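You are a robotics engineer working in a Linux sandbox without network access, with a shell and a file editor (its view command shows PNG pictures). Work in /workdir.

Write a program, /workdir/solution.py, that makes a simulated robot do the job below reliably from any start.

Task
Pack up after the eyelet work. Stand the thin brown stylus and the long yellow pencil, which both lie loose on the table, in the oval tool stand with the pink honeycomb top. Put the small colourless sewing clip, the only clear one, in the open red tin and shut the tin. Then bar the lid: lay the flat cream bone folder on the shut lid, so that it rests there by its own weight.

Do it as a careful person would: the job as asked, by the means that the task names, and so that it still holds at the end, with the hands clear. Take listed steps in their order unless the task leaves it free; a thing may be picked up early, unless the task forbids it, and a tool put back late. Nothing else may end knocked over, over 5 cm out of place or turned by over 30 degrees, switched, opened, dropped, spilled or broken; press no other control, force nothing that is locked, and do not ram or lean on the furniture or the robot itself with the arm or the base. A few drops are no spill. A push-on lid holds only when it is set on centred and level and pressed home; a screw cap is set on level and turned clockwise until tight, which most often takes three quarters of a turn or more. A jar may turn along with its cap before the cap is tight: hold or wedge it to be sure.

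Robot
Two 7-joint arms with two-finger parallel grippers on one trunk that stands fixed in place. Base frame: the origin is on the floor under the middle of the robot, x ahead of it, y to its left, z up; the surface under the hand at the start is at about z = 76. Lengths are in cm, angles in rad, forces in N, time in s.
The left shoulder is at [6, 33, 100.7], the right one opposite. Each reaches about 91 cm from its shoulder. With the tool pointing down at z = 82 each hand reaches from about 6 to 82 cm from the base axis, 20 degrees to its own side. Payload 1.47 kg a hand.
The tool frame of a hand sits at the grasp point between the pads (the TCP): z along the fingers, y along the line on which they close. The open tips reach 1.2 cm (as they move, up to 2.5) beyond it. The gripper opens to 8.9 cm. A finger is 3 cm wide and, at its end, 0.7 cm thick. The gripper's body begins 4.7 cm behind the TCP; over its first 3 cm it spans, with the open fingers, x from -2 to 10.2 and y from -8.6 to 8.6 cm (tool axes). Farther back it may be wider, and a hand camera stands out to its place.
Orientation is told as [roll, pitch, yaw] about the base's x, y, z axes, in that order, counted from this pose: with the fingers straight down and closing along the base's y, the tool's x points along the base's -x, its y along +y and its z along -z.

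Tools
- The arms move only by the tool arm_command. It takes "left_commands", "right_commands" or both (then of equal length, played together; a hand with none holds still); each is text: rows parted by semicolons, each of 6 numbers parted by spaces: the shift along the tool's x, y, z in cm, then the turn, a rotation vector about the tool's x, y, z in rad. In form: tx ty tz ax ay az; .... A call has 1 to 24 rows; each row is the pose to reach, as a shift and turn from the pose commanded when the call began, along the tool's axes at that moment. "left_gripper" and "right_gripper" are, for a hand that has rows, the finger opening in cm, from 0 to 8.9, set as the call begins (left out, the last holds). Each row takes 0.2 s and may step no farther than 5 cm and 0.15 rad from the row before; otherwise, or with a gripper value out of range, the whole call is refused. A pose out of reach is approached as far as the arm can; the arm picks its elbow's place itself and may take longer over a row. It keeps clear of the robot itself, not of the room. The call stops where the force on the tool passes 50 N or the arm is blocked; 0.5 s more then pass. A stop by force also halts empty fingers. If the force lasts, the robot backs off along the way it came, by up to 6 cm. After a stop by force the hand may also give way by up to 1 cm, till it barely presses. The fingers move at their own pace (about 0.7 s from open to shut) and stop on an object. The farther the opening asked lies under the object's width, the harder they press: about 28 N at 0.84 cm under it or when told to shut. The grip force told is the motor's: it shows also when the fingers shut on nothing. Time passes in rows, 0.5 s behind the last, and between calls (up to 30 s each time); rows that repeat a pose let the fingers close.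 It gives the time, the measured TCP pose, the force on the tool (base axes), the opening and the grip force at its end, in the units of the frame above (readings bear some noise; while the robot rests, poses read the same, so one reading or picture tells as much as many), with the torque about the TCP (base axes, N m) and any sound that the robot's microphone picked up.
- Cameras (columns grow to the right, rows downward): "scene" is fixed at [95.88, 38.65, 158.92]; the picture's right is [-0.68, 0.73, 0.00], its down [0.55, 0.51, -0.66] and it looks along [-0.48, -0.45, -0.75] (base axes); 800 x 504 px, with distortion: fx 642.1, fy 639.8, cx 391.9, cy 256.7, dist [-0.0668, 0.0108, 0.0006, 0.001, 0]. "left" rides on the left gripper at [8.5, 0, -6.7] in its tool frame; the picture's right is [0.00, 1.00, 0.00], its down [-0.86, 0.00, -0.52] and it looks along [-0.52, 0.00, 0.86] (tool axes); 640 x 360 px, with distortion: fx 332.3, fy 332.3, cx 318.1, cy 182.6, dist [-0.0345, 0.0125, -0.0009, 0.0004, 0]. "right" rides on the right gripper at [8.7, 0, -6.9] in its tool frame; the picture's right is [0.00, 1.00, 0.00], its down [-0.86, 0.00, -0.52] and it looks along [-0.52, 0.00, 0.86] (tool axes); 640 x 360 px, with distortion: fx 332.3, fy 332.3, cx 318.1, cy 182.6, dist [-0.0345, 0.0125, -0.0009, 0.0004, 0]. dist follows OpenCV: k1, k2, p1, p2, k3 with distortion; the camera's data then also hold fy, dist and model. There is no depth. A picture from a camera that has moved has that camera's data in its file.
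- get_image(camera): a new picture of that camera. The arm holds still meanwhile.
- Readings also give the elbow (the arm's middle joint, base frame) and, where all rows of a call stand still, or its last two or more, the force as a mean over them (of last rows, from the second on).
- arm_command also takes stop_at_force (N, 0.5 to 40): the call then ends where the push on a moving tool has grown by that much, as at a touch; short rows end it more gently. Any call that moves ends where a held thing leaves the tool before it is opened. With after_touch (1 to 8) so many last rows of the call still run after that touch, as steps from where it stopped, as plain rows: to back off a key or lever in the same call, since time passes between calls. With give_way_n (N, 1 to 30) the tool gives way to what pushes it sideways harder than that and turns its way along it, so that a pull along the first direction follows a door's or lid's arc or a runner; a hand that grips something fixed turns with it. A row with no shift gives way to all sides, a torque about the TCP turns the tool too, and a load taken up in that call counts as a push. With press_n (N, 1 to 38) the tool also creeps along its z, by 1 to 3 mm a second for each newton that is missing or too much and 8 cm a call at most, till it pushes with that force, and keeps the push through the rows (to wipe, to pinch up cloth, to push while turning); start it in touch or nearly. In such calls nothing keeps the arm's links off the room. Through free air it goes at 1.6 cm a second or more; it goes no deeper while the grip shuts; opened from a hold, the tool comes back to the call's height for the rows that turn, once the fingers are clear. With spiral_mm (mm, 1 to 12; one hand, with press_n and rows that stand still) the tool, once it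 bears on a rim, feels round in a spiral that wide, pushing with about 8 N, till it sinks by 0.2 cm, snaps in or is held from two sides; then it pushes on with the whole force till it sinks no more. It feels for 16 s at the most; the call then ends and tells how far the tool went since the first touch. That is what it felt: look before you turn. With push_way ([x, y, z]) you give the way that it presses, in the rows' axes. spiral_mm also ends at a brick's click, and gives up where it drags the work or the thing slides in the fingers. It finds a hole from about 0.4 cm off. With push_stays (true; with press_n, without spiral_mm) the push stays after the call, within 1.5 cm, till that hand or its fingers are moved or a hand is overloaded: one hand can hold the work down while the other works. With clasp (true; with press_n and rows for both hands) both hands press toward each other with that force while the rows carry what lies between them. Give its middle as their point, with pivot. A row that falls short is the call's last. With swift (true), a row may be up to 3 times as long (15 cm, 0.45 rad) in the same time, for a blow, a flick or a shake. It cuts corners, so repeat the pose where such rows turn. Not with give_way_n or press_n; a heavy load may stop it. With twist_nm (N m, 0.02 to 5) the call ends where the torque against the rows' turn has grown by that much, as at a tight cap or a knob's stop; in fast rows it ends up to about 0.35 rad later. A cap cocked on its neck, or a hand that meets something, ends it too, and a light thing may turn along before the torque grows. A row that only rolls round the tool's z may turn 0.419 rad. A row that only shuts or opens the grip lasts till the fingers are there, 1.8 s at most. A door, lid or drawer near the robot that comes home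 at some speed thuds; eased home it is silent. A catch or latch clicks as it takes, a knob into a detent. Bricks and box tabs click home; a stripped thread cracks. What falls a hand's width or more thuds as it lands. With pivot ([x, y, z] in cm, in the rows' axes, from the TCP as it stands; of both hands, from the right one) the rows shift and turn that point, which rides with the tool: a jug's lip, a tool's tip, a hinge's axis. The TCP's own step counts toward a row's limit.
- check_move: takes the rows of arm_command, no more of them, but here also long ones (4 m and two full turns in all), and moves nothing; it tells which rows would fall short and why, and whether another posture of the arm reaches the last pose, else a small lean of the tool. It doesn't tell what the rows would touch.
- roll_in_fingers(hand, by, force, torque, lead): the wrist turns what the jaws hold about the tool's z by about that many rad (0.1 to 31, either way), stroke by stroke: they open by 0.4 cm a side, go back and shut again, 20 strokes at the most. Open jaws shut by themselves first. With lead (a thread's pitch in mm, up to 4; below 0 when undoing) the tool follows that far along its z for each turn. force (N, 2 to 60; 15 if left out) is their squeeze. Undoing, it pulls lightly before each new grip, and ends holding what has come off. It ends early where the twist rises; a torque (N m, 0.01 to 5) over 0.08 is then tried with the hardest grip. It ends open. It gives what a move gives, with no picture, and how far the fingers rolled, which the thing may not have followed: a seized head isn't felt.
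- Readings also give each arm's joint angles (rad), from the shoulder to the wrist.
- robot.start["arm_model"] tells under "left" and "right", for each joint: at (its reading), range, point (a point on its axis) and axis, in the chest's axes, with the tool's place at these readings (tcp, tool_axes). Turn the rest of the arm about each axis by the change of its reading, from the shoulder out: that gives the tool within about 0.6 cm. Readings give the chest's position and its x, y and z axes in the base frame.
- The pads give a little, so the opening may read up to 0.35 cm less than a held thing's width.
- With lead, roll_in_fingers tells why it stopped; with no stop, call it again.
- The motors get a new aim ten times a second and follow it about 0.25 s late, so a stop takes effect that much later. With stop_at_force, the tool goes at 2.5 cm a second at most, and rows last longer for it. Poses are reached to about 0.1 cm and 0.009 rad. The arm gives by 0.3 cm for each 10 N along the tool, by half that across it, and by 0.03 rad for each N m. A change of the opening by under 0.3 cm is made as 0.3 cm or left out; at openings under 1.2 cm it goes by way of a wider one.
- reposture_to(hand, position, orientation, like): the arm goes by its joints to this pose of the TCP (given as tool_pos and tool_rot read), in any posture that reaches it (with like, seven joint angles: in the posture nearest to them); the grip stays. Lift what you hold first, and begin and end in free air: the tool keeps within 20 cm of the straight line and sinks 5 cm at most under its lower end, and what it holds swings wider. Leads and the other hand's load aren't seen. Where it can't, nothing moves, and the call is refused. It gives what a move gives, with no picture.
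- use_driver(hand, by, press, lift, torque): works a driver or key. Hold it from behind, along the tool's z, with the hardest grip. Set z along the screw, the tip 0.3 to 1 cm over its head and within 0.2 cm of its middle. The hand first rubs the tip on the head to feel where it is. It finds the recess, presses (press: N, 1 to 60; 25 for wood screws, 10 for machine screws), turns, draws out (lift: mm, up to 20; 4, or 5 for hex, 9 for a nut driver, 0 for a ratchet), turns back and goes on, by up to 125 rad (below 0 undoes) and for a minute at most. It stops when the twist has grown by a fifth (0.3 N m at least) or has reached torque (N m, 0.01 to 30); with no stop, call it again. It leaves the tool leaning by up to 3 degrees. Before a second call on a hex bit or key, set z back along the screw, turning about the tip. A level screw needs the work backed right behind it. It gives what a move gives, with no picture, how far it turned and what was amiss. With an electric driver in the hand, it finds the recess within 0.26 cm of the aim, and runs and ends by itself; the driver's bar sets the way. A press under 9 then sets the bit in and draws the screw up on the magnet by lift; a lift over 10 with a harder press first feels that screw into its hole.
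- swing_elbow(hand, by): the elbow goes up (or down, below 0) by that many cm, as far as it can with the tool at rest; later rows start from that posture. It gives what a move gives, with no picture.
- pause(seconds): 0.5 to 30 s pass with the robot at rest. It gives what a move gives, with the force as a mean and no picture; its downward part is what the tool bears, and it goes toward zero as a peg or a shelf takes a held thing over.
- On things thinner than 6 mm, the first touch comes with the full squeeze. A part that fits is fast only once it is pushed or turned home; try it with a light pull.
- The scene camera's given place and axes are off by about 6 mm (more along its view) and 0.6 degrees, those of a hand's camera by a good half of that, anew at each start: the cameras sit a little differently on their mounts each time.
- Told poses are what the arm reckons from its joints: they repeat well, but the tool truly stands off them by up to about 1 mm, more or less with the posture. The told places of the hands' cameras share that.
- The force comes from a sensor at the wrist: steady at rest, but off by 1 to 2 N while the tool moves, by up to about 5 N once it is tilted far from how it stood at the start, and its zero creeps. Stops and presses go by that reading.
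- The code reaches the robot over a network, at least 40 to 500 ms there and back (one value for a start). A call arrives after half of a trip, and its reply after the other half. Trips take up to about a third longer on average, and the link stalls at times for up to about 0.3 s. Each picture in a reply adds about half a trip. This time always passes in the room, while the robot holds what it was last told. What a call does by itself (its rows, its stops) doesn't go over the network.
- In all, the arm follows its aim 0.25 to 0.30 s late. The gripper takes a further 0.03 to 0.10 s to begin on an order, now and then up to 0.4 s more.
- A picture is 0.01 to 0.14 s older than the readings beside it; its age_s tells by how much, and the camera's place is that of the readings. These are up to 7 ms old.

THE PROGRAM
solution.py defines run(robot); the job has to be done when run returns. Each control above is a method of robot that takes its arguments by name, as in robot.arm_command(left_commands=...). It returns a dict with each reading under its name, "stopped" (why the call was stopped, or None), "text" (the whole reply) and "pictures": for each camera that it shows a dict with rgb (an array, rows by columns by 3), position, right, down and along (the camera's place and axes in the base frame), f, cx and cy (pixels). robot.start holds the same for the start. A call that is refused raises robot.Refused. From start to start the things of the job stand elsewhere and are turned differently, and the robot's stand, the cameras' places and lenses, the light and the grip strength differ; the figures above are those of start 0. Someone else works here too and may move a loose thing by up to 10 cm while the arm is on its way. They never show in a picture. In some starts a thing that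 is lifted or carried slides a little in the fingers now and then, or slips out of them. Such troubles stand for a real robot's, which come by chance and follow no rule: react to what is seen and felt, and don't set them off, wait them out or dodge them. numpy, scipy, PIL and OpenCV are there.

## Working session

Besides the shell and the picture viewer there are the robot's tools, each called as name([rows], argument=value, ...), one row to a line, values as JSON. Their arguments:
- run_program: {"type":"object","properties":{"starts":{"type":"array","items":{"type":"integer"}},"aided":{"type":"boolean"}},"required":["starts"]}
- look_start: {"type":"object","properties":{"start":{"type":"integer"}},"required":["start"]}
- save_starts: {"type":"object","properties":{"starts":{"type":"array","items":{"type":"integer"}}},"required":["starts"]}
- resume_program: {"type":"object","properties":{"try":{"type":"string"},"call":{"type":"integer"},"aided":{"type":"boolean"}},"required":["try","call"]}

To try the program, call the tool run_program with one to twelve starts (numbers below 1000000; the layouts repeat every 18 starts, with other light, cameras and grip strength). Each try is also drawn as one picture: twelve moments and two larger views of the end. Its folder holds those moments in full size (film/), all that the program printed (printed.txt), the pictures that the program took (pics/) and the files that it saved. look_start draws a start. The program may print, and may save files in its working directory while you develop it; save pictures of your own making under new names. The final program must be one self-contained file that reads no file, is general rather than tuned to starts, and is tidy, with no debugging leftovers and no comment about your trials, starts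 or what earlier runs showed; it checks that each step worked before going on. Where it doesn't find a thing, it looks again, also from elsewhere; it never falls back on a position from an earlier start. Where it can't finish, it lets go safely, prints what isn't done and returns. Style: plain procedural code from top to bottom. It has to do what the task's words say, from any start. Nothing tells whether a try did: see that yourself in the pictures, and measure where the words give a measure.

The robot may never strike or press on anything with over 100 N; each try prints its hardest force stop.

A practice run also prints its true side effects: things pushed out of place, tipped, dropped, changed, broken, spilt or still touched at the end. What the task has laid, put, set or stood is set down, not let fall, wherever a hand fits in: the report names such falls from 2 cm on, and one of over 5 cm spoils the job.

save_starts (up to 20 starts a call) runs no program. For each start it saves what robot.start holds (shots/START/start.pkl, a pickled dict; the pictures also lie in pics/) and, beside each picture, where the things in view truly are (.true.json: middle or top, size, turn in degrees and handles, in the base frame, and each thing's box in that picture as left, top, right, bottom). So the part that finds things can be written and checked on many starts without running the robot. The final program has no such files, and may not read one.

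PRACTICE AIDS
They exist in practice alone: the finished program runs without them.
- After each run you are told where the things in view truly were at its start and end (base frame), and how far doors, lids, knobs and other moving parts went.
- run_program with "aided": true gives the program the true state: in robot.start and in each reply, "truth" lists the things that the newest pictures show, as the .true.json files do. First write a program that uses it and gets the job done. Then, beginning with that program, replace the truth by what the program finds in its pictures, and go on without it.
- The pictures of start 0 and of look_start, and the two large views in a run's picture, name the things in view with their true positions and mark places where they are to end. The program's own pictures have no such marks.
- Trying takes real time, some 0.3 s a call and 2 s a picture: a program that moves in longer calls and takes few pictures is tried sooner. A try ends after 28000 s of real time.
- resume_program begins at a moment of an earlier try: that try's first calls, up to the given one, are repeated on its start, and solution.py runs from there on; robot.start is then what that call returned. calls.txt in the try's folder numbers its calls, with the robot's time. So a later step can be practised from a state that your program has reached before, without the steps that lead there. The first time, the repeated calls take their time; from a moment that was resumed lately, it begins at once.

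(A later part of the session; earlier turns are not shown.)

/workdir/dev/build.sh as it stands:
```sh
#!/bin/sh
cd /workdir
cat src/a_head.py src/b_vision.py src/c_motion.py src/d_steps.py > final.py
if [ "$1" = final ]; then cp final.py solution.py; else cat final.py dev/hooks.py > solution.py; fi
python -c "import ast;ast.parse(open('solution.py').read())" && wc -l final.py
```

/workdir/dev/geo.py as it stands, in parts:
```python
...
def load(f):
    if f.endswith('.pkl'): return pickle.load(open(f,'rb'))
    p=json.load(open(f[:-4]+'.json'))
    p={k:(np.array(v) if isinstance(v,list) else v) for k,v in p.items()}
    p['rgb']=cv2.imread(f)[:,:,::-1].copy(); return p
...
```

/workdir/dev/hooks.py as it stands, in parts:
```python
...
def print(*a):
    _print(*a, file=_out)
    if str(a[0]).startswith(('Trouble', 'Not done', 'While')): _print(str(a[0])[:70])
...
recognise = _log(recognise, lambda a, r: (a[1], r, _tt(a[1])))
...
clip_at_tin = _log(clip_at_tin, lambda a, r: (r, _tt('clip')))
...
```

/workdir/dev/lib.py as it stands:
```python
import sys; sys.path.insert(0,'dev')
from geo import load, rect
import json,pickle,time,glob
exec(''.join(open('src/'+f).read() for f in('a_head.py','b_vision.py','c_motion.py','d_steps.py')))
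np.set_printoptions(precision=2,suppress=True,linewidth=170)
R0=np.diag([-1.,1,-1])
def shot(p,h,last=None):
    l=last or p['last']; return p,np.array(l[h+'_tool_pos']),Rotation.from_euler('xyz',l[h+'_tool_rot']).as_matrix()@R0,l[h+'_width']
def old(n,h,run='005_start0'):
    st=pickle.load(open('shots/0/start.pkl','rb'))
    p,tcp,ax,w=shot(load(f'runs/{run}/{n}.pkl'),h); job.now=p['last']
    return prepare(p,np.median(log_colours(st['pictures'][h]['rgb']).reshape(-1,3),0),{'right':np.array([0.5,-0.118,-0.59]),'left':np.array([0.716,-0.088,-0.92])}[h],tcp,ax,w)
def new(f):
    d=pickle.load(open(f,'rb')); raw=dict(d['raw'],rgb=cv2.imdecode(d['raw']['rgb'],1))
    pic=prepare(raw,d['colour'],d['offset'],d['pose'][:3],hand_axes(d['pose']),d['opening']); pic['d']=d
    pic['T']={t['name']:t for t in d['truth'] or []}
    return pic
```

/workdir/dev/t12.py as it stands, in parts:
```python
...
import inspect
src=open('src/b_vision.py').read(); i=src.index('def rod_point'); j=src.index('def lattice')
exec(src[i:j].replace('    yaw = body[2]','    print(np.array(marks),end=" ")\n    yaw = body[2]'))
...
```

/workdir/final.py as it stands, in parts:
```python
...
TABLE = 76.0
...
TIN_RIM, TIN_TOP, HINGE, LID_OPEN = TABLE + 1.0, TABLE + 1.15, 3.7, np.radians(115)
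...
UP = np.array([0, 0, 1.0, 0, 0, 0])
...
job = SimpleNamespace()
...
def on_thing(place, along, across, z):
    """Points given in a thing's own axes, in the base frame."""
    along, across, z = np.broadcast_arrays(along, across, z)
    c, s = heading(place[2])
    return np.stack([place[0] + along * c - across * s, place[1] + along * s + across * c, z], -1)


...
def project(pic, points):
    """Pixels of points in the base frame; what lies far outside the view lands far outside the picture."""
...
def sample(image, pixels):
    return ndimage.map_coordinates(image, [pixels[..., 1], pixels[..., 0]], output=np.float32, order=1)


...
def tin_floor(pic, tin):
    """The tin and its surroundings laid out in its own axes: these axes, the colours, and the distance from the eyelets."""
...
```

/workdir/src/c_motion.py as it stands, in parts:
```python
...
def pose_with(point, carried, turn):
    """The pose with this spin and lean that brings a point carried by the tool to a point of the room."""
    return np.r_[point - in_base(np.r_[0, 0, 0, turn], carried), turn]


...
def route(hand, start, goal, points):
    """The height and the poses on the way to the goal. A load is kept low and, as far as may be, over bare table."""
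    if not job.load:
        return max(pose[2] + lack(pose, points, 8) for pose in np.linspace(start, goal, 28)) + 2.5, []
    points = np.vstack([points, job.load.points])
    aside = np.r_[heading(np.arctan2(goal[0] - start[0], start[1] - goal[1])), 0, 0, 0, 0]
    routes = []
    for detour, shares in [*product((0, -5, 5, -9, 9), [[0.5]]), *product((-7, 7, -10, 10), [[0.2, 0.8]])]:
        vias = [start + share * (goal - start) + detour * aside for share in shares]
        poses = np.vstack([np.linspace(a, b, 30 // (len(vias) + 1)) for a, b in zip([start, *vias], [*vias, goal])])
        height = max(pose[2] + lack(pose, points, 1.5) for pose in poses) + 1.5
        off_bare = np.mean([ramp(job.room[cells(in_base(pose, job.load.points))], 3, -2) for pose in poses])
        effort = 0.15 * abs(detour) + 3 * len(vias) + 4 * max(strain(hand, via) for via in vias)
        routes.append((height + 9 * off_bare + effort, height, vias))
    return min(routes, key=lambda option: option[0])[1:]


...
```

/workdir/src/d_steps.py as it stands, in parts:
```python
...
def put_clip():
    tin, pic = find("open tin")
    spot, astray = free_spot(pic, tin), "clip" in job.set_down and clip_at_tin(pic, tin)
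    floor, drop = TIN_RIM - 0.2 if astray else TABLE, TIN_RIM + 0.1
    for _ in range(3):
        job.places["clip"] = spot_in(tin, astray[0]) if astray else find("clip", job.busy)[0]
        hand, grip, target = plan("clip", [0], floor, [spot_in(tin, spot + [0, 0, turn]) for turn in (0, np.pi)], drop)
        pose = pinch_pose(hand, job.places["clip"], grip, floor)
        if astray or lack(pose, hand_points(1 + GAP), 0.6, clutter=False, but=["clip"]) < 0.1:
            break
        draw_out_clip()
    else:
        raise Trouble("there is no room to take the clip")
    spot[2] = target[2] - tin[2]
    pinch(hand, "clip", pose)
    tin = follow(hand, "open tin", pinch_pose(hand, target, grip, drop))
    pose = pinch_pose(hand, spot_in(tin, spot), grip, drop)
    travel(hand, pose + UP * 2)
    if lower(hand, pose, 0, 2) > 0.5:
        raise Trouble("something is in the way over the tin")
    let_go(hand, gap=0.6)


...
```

View /tmp/v.png

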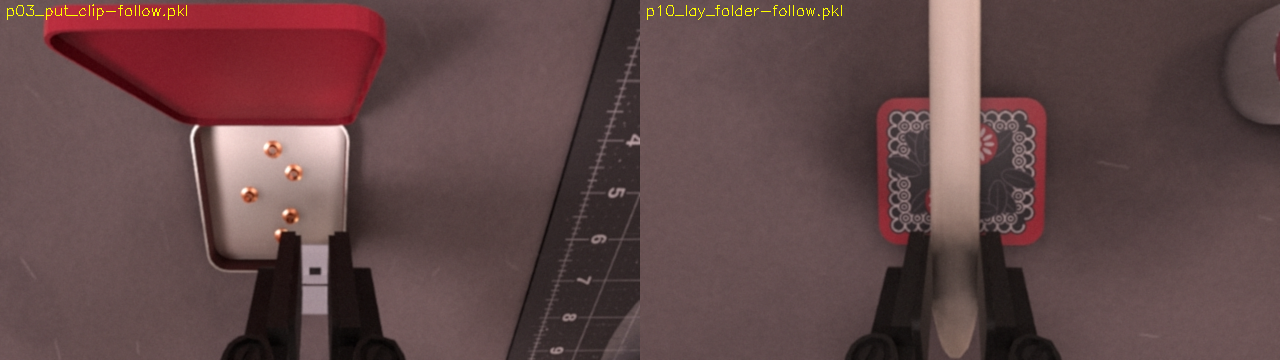

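```bash
cd /workdir && cat dev/t46.py; cat dev/t51.py; cat > dev/t55.py <<'E'
exec(open('dev/lib.py').read())
ims=[]
for n in ('04','05','06'):
    pic=new(glob.glob(f'runs/048_start30/p{n}_*')[0]); tin=recognise(pic,'open tin',np.array([60,0,0.]),3)
    a,b,view,fe=tin_floor(pic,tin)
    px=project(pic,on_thing(tin,a,b,TABLE+0.4))
    rgb=np.stack([sample(pic['rgb'][...,k].astype(np.float32),px) for k in (2,1,0)],-1)
    print(clip_at_tin(pic,tin))
    ims.append(cv2.resize(rgb,None,fx=2.6,fy=2.6))
cv2.imwrite('/tmp/v.png',np.hstack(ims).astype(np.uint8))
E
python dev/t55.py
```

```text
exec(open('dev/lib.py').read())
# routes chosen for the clip and the folder in the logged layouts
seen=set(); ims=[]
for r in sorted(glob.glob('runs/03[67]_start*')):
  for kind in ('put_clip','lay_folder'):
    f=sorted(glob.glob(r+'/p*%s-follow.pkl'%kind))[0]; d=pickle.load(open(f,'rb'))
    key=(kind,)+tuple(np.round(d['places']['stand'][:2]/5))
    if key in seen: continue
    seen.add(key)
    job.places,job.standing,job.bare,job.failed=d['places'],d['standing'],d['bare'].copy(),{'left':[],'right':[]}
    note_bare(job.bare); job.load=SimpleNamespace(**d['load']); hand=d['hand']
    start,goal=job.load.pose+UP*1.5,d['pose']
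    h,vias=route(hand,start,goal,hand_points(2))
    print(r[5:],kind,hand,'lift %.1f'%(h-job.load.pose[2]),end='; ')
    im=np.dstack([(job.room>0)*120+40]*3).astype(np.uint8); im=cv2.resize(im,None,fx=2,fy=2,interpolation=0)
    P=lambda p:(int((p[1]+55)*4),int((p[0]-20)*4))
    for n,pl in job.places.items():
        for al,l,w,_ in BOXES[n]: cv2.polylines(im,[np.array([P(q) for q in on_thing(pl,al+np.array([-l,l,l,-l])/2,np.array([-w,-w,w,w])/2,0)])],True,(0,0,255))
    cv2.polylines(im,[np.array([P(in_base(p,job.load.points).mean(0)) for p in (start,*vias,goal)])],False,(0,255,255),2)
    im=im[:260,60:380][::-1,::-1].copy(); cv2.putText(im,'%s %.0f'%(hand,h-job.load.pose[2]),(3,14),0,0.5,(0,255,0),1); ims.append(cv2.resize(im,None,fx=.72,fy=.72,interpolation=cv2.INTER_AREA))
while len(ims)%6: ims.append(ims[0]*0)
cv2.imwrite('/tmp/v.png',np.vstack([np.hstack(ims[i:i+6]) for i in range(0,len(ims),6)]))
exec(open('dev/lib.py').read())
from multiprocessing import Pool
R=pickle.load(open('dev/tinpics.pkl','rb'))
def one(x):
    pic=new(x[0]); return clip_at_tin(pic,x[1]), free_spot(pic,x[1])
with Pool(2) as p: S=p.map(one,R)
n=0
for x,(s,fs) in zip(R,S):
    e=tin_edge(*x[2])
    if (e<0)!=(s is not None) or (s is not None and (not s[1] or np.linalg.norm(s[0][:2]-x[2])>0.35)): print(x[0][5:40],x[2].round(1),x[3],s)
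    else: n+=1
print(n,'ok')
(array([-2.8 , -1.68,  0.  ]), np.False_)
(array([-1.76, -1.68,  0.  ]), np.True_)
(array([-1.68, -1.76,  0.  ]), np.True_)
```

View /tmp/v.png

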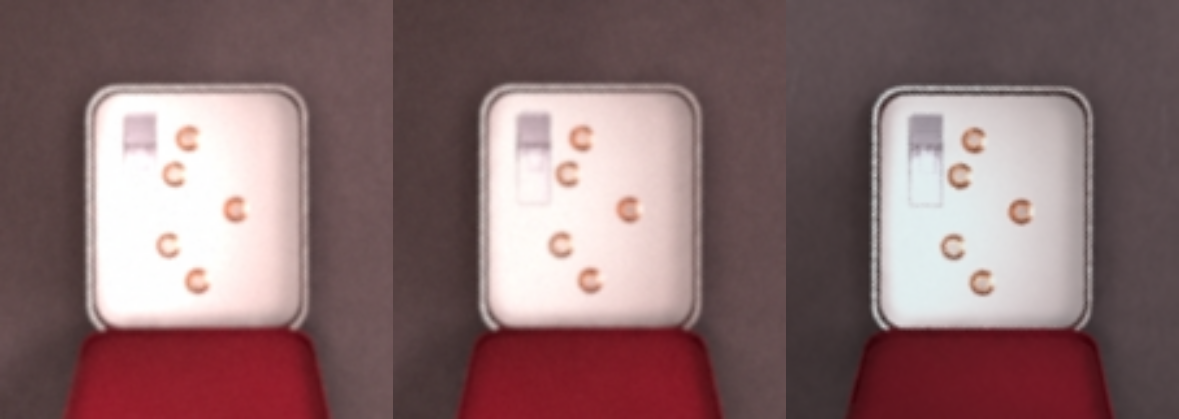

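```bash
cd /workdir && python - <<'E'
def sub(f,a,b):
    s=open(f).read(); assert s.count(a)==1,(f,a,s.count(a)); open(f,'w').write(s.replace(a,b))
V,M,D='src/b_vision.py','src/c_motion.py','src/d_steps.py'
sub(D,'''    floor, drop = TIN_RIM - 0.2''','''    if astray and astray[1]:
        return
    floor, drop = TIN_RIM - 0.2''')
sub(M,"routes.append((height + 9 * off_bare + effort, height, vias))","routes.append((2 * height + 9 * off_bare + effort, height, vias))")
sub('dev/t46.py',"start,goal=job.load.pose+UP*1.5,d['pose']","""tin=job.places.get('open tin',job.places.get('shut tin'))
    pt=on_thing(tin,-1.5,-2.1,TIN_RIM+2.6) if kind=='put_clip' else on_thing(tin,0,0,TIN_TOP+2.5)
    start,goal=job.load.pose+UP*1.5,pose_with(pt,job.load.points.mean(0),d['pose'][3:])""")
E
python dev/t46.py
```

```text
036_start139 put_clip left lift 4.1; 036_start139 lay_folder right lift 7.8; 036_start140 put_clip right lift 3.9; 036_start140 lay_folder right lift 7.8; 036_start141 put_clip right lift 5.9; 036_start141 lay_folder right lift 8.0; 036_start145 put_clip left lift 3.9; 036_start145 lay_folder left lift 8.0; 036_start146 put_clip left lift 4.0; 036_start146 lay_folder left lift 6.6; 036_start148 put_clip left lift 6.5; 036_start148 lay_folder left lift 6.5; 036_start149 put_clip left lift 6.3; 036_start149 lay_folder right lift 8.0; 036_start151 put_clip left lift 4.1; 036_start151 lay_folder right lift 7.9; 036_start152 put_clip left lift 6.5; 036_start152 lay_folder right lift 8.0; 036_start154 put_clip left lift 4.0; 036_start154 lay_folder right lift 7.8; 037_start162 put_clip left lift 3.9; 037_start162 lay_folder right lift 10.0; 037_start168 put_clip left lift 4.0; 037_start168 lay_folder right lift 10.5; 
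```

View /tmp/v.png

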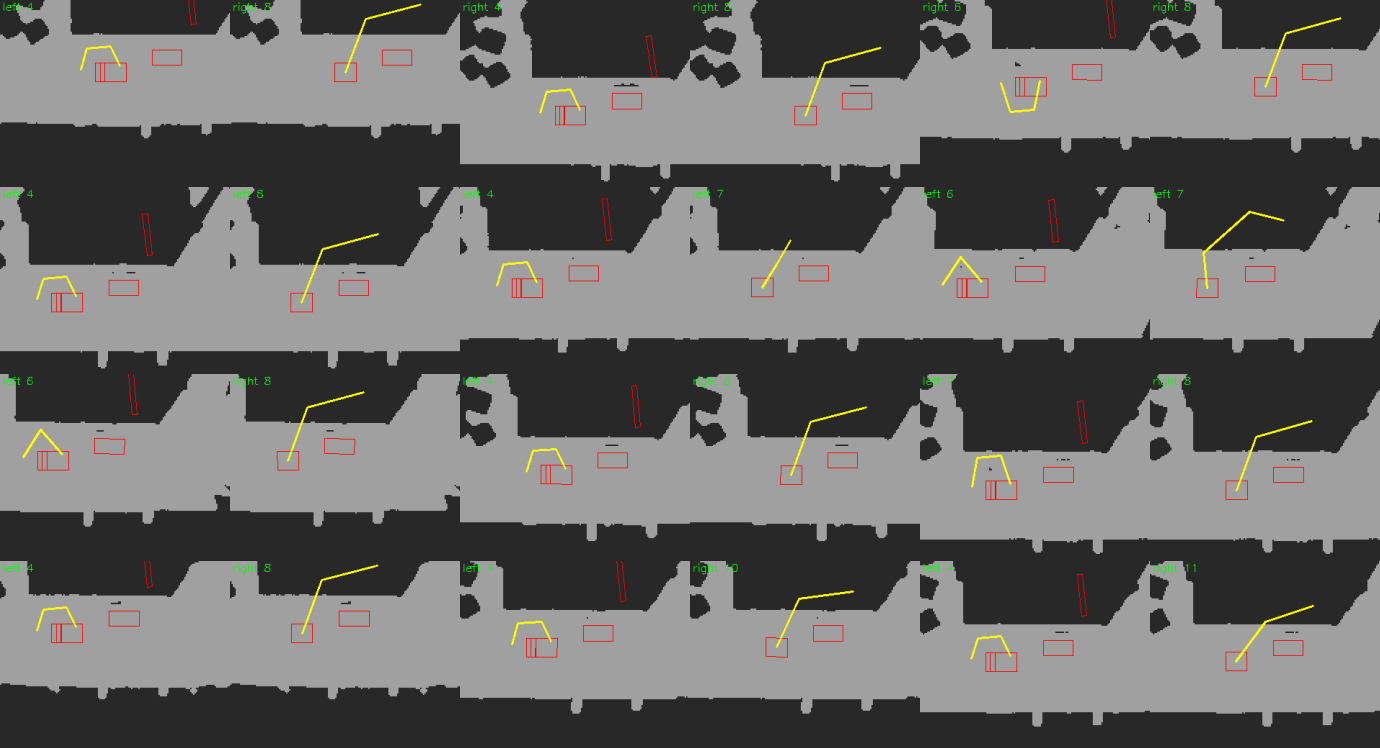

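```bash
cd /workdir && python - <<'E'
def sub(f,a,b):
    s=open(f).read(); assert s.count(a)==1,(f,a,s.count(a)); open(f,'w').write(s.replace(a,b))
V,M,D='src/b_vision.py','src/c_motion.py','src/d_steps.py'
sub(M,"routes.append((2 * height + 9 * off_bare + effort, height, vias))","routes.append((bounce * height + 9 * off_bare + effort, height, vias))")
sub(M,'''    routes = []
''','''    routes, bounce = [], 2 if job.load.name == "clip" else 1
''')
E
python dev/t46.py
```

```text
036_start139 put_clip left lift 4.1; 036_start139 lay_folder right lift 7.8; 036_start140 put_clip right lift 3.9; 036_start140 lay_folder right lift 7.8; 036_start141 put_clip right lift 5.9; 036_start141 lay_folder right lift 8.0; 036_start145 put_clip left lift 3.9; 036_start145 lay_folder left lift 8.0; 036_start146 put_clip left lift 4.0; 036_start146 lay_folder left lift 6.6; 036_start148 put_clip left lift 6.5; 036_start148 lay_folder left lift 9.5; 036_start149 put_clip left lift 6.3; 036_start149 lay_folder right lift 8.0; 036_start151 put_clip left lift 4.1; 036_start151 lay_folder right lift 7.9; 036_start152 put_clip left lift 6.5; 036_start152 lay_folder right lift 8.0; 036_start154 put_clip left lift 4.0; 036_start154 lay_folder right lift 7.8; 037_start162 put_clip left lift 3.9; 037_start162 lay_folder right lift 11.2; 037_start168 put_clip left lift 4.0; 037_start168 lay_folder right lift 10.5; 
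```

View /tmp/v.png

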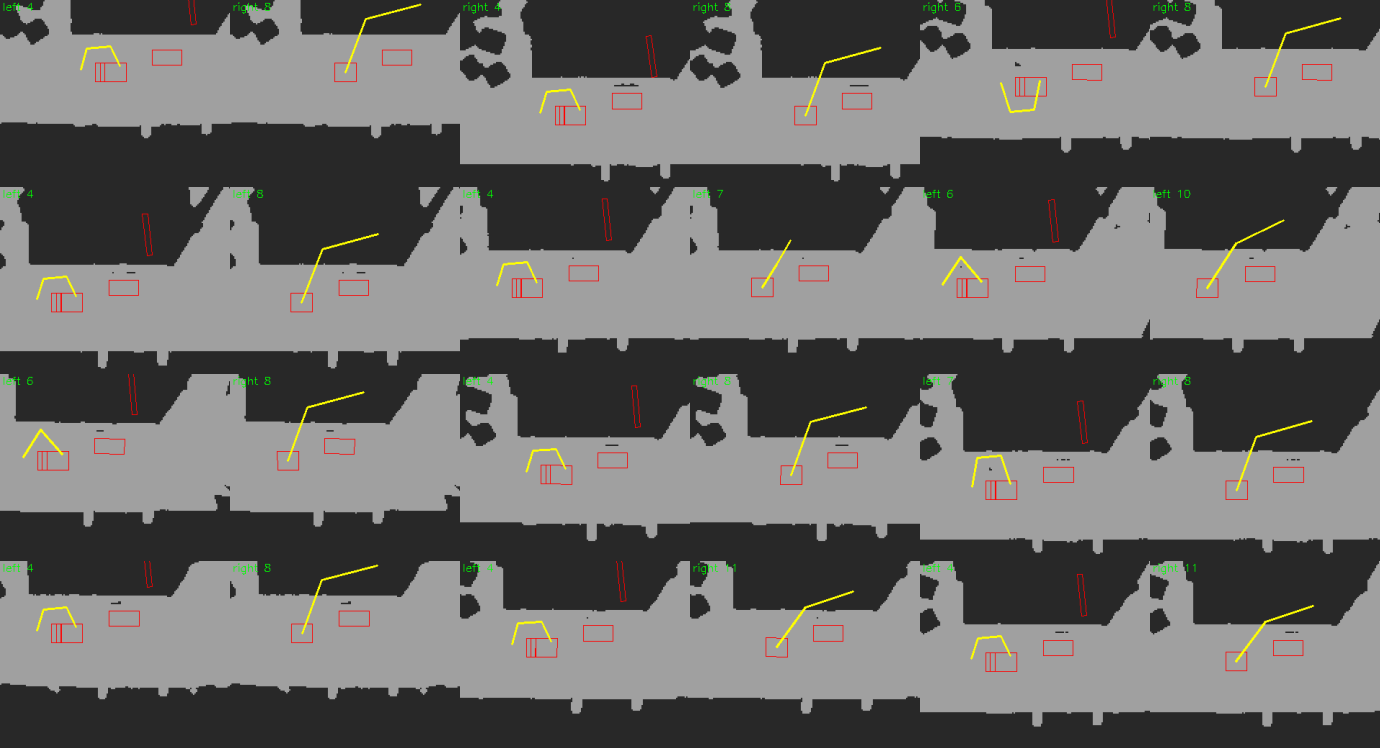

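```bash
cd /workdir && grep -E "lay_folder/(pinch/move|follow|travel)" runs/037_start162/log.txt | cut -c1-160; echo; grep -E "lay_folder/(pinch/move|follow|travel)" runs/048_start30/log.txt | cut -c1-160; sed -n '/^def travel/,/^def park/p' src_v1/c_motion.py; sed -n '/^def route/,/^def travel/p' src_v1/c_motion.py
```

```text
   302.7 lay_folder/pinch/move r 8 [ 70.21 -17.09  80.54   0.11   0.44   0.04] w 1.83 F [-0.1, 0.2, -0.1]   ([74.6, -16.7, 77.9], -175.0, 1)
   304.8 lay_folder/follow/travel/move r 7 [ 70.14 -17.04  89.57   0.11   0.44   0.04] w 1.83 F [0.2, 0.0, -0.4]   ([74.6, -16.6, 86.9], -175.0, 1)
   308.3 lay_folder/follow/travel/move r 14 [50.43  5.24 89.63  0.78  0.32  0.32] w 1.83 F [0.2, 0.0, -0.3]   ([53.6, 8.3, 87.0], -136.0, 1)
   310.3 lay_folder/follow/travel/move r 2 [50.35  5.35 85.98  0.79  0.32  0.32] w 1.83 F [-0.2, 0.1, -0.7]   ([53.5, 8.5, 83.4], -136.0, 1)
   312.0 lay_folder/travel/move r 2 [51.98  6.9  82.12  0.78  0.33  0.32] w 1.83 F [0.3, 0.2, -0.2]   ([55.2, 10.0, 79.5], -136.0, 1)

   462.5 lay_folder/pinch/move r 8 [ 75.48 -26.92  80.58   0.11   0.44   0.05] w 1.85 F [-0.2, 0.6, -0.4]    ([79.6, -26.4, 78.0], -174.0, 2)
   464.7 lay_folder/follow/travel/move r 6 [ 75.43 -26.92  88.99   0.11   0.44   0.05] w 1.85 F [-0.3, 0.5, -0.6]    ([79.6, -26.4, 86.4], -174.0, 2)
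   468.6 lay_folder/follow/travel/move r 16 [55.96 -0.06 89.06 -0.    0.45 -0.  ] w 1.85 F [0.1, 0.4, -0.5]    ([60.1, -0.1, 86.4], 180.0, 2)
   471.9 lay_folder/follow/travel/move r 3 [55.83  0.06 82.51 -0.    0.45 -0.  ] w 1.85 F [-0.1, 0.8, -0.2]    ([60.0, 0.1, 79.9], -180.0, 2)
   473.7 lay_folder/travel/move r 2 [55.75 -0.2  82.12 -0.    0.45 -0.  ] w 1.85 F [0.1, 0.6, -0.3]    ([59.9, -0.2, 79.5], -180.0, 2)
def travel(hand, goal, opening=None):
    """Takes the hand to the goal over or round what is in the way; a load is kept low. The other hand makes room first."""
    if job.busy not in (None, hand):
        park(job.busy)
    job.busy = hand
    start = pose_of(hand)
    points = hand_points(max(job.now[hand + "_width"], opening or 0))
    if job.load:
        points = np.vstack([points, job.load.points])
    aside = np.r_[heading(np.arctan2(goal[0] - start[0], start[1] - goal[1])), 0, 0, 0, 0]
    routes = []
    for detour in (0, -5, 5, -9, 9) if job.load else (0,):
        via = (start + goal) / 2 + detour * aside
        poses = np.vstack([np.linspace(start, via, 14), np.linspace(via, goal, 14)])
        height = max(pose[2] + lack(pose, points, 1.5 if job.load else 8) for pose in poses) + (1.5 if job.load else 2.5)
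        routes.append((height + 0.15 * abs(detour) + 4 * strain(hand, via), height, via))
    _, height, via = min(routes, key=lambda route: route[0])
    start_high, via_high, goal_high = (pose + UP * max(height - pose[2], 0) for pose in (start, via, goal))
    if start_high[2] > start[2]:
        move(hand, start_high, step=1.5 if job.load else 3.0)
    move(hand, via_high, goal_high, opening=opening, step=2.5 if job.load else 3.5)
    if goal_high[2] > goal[2] and move(hand, goal, guard=6):
        raise Trouble("the hand met something on its way down")


def park(hand):
```

View /workdir/start0/pics/000_scene.png

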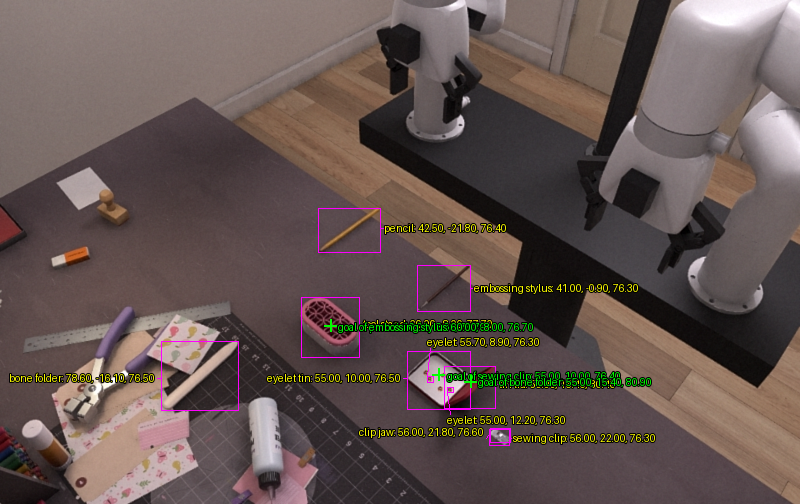

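```bash
cd /workdir && time python dev/t52.py 'runs/047_start24/p26_*' && dev/build.sh && (echo "SEED = 5; COUNTS = {'clip': 2, 'folder': 1}; RODDROPS = 0"; cat dev/drops.py) >> solution.py
```

```text
-10.0 P    P    P    | P    P    P    | dP   dP   dP   | dP   dP   dP   | X    X    X    | X    dP   X    | tP   dP   ddP 
 -7.5 P    P    P    | P    dP   ddP  | dP   dP   dP   | dP   tP   tP   | tdP  tdP  X    | dP   dP   tP   | dP   dP   dP  
 -5.8 P    P    P    | P    P    dP   | dP   dP   tP   | tP   X    X    | tP   X    X    | tP   tP   P    | dP   P    dP  
 -4.8 P    dP   P    | P    dP   P    | tP   .    .    | X    .    .    | X    .    .    | tP   tP   SP   | dP   P    dP  
 -2.0 P    P    P    | .    .    tP   | .    .    .    | .    .    .    | .    .    .    | .    .    tdP  | P    P    P   
  2.0 P    P    P    | .    .    X    | .    .    .    | .    .    .    | .    .    .    | .    .    X    | P    dP   P   
  5.2 P    dP   dP   | tP   tdP  tP   | X    X    X    | X    X    X    | X    X    X    | tP   tP   tdP  | P    dP   dP  
  7.0 P    dP   dP   | dP   dP   dP   | ddP  dP   dP   | ddP  dP   dP   | ddP  dP   dP   | ddP  dP   dP   | P    dP   dP  
  9.0 dP   dP   dP   | dP   dP   dP   | dP   dP   dP   | dP   dP   dP   | dP   dP   dP   | dP   dP   dP   | P    P    P   
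1293 final.py
real	1m2.223s
user	1m57.798s
sys	0m0.152s
```

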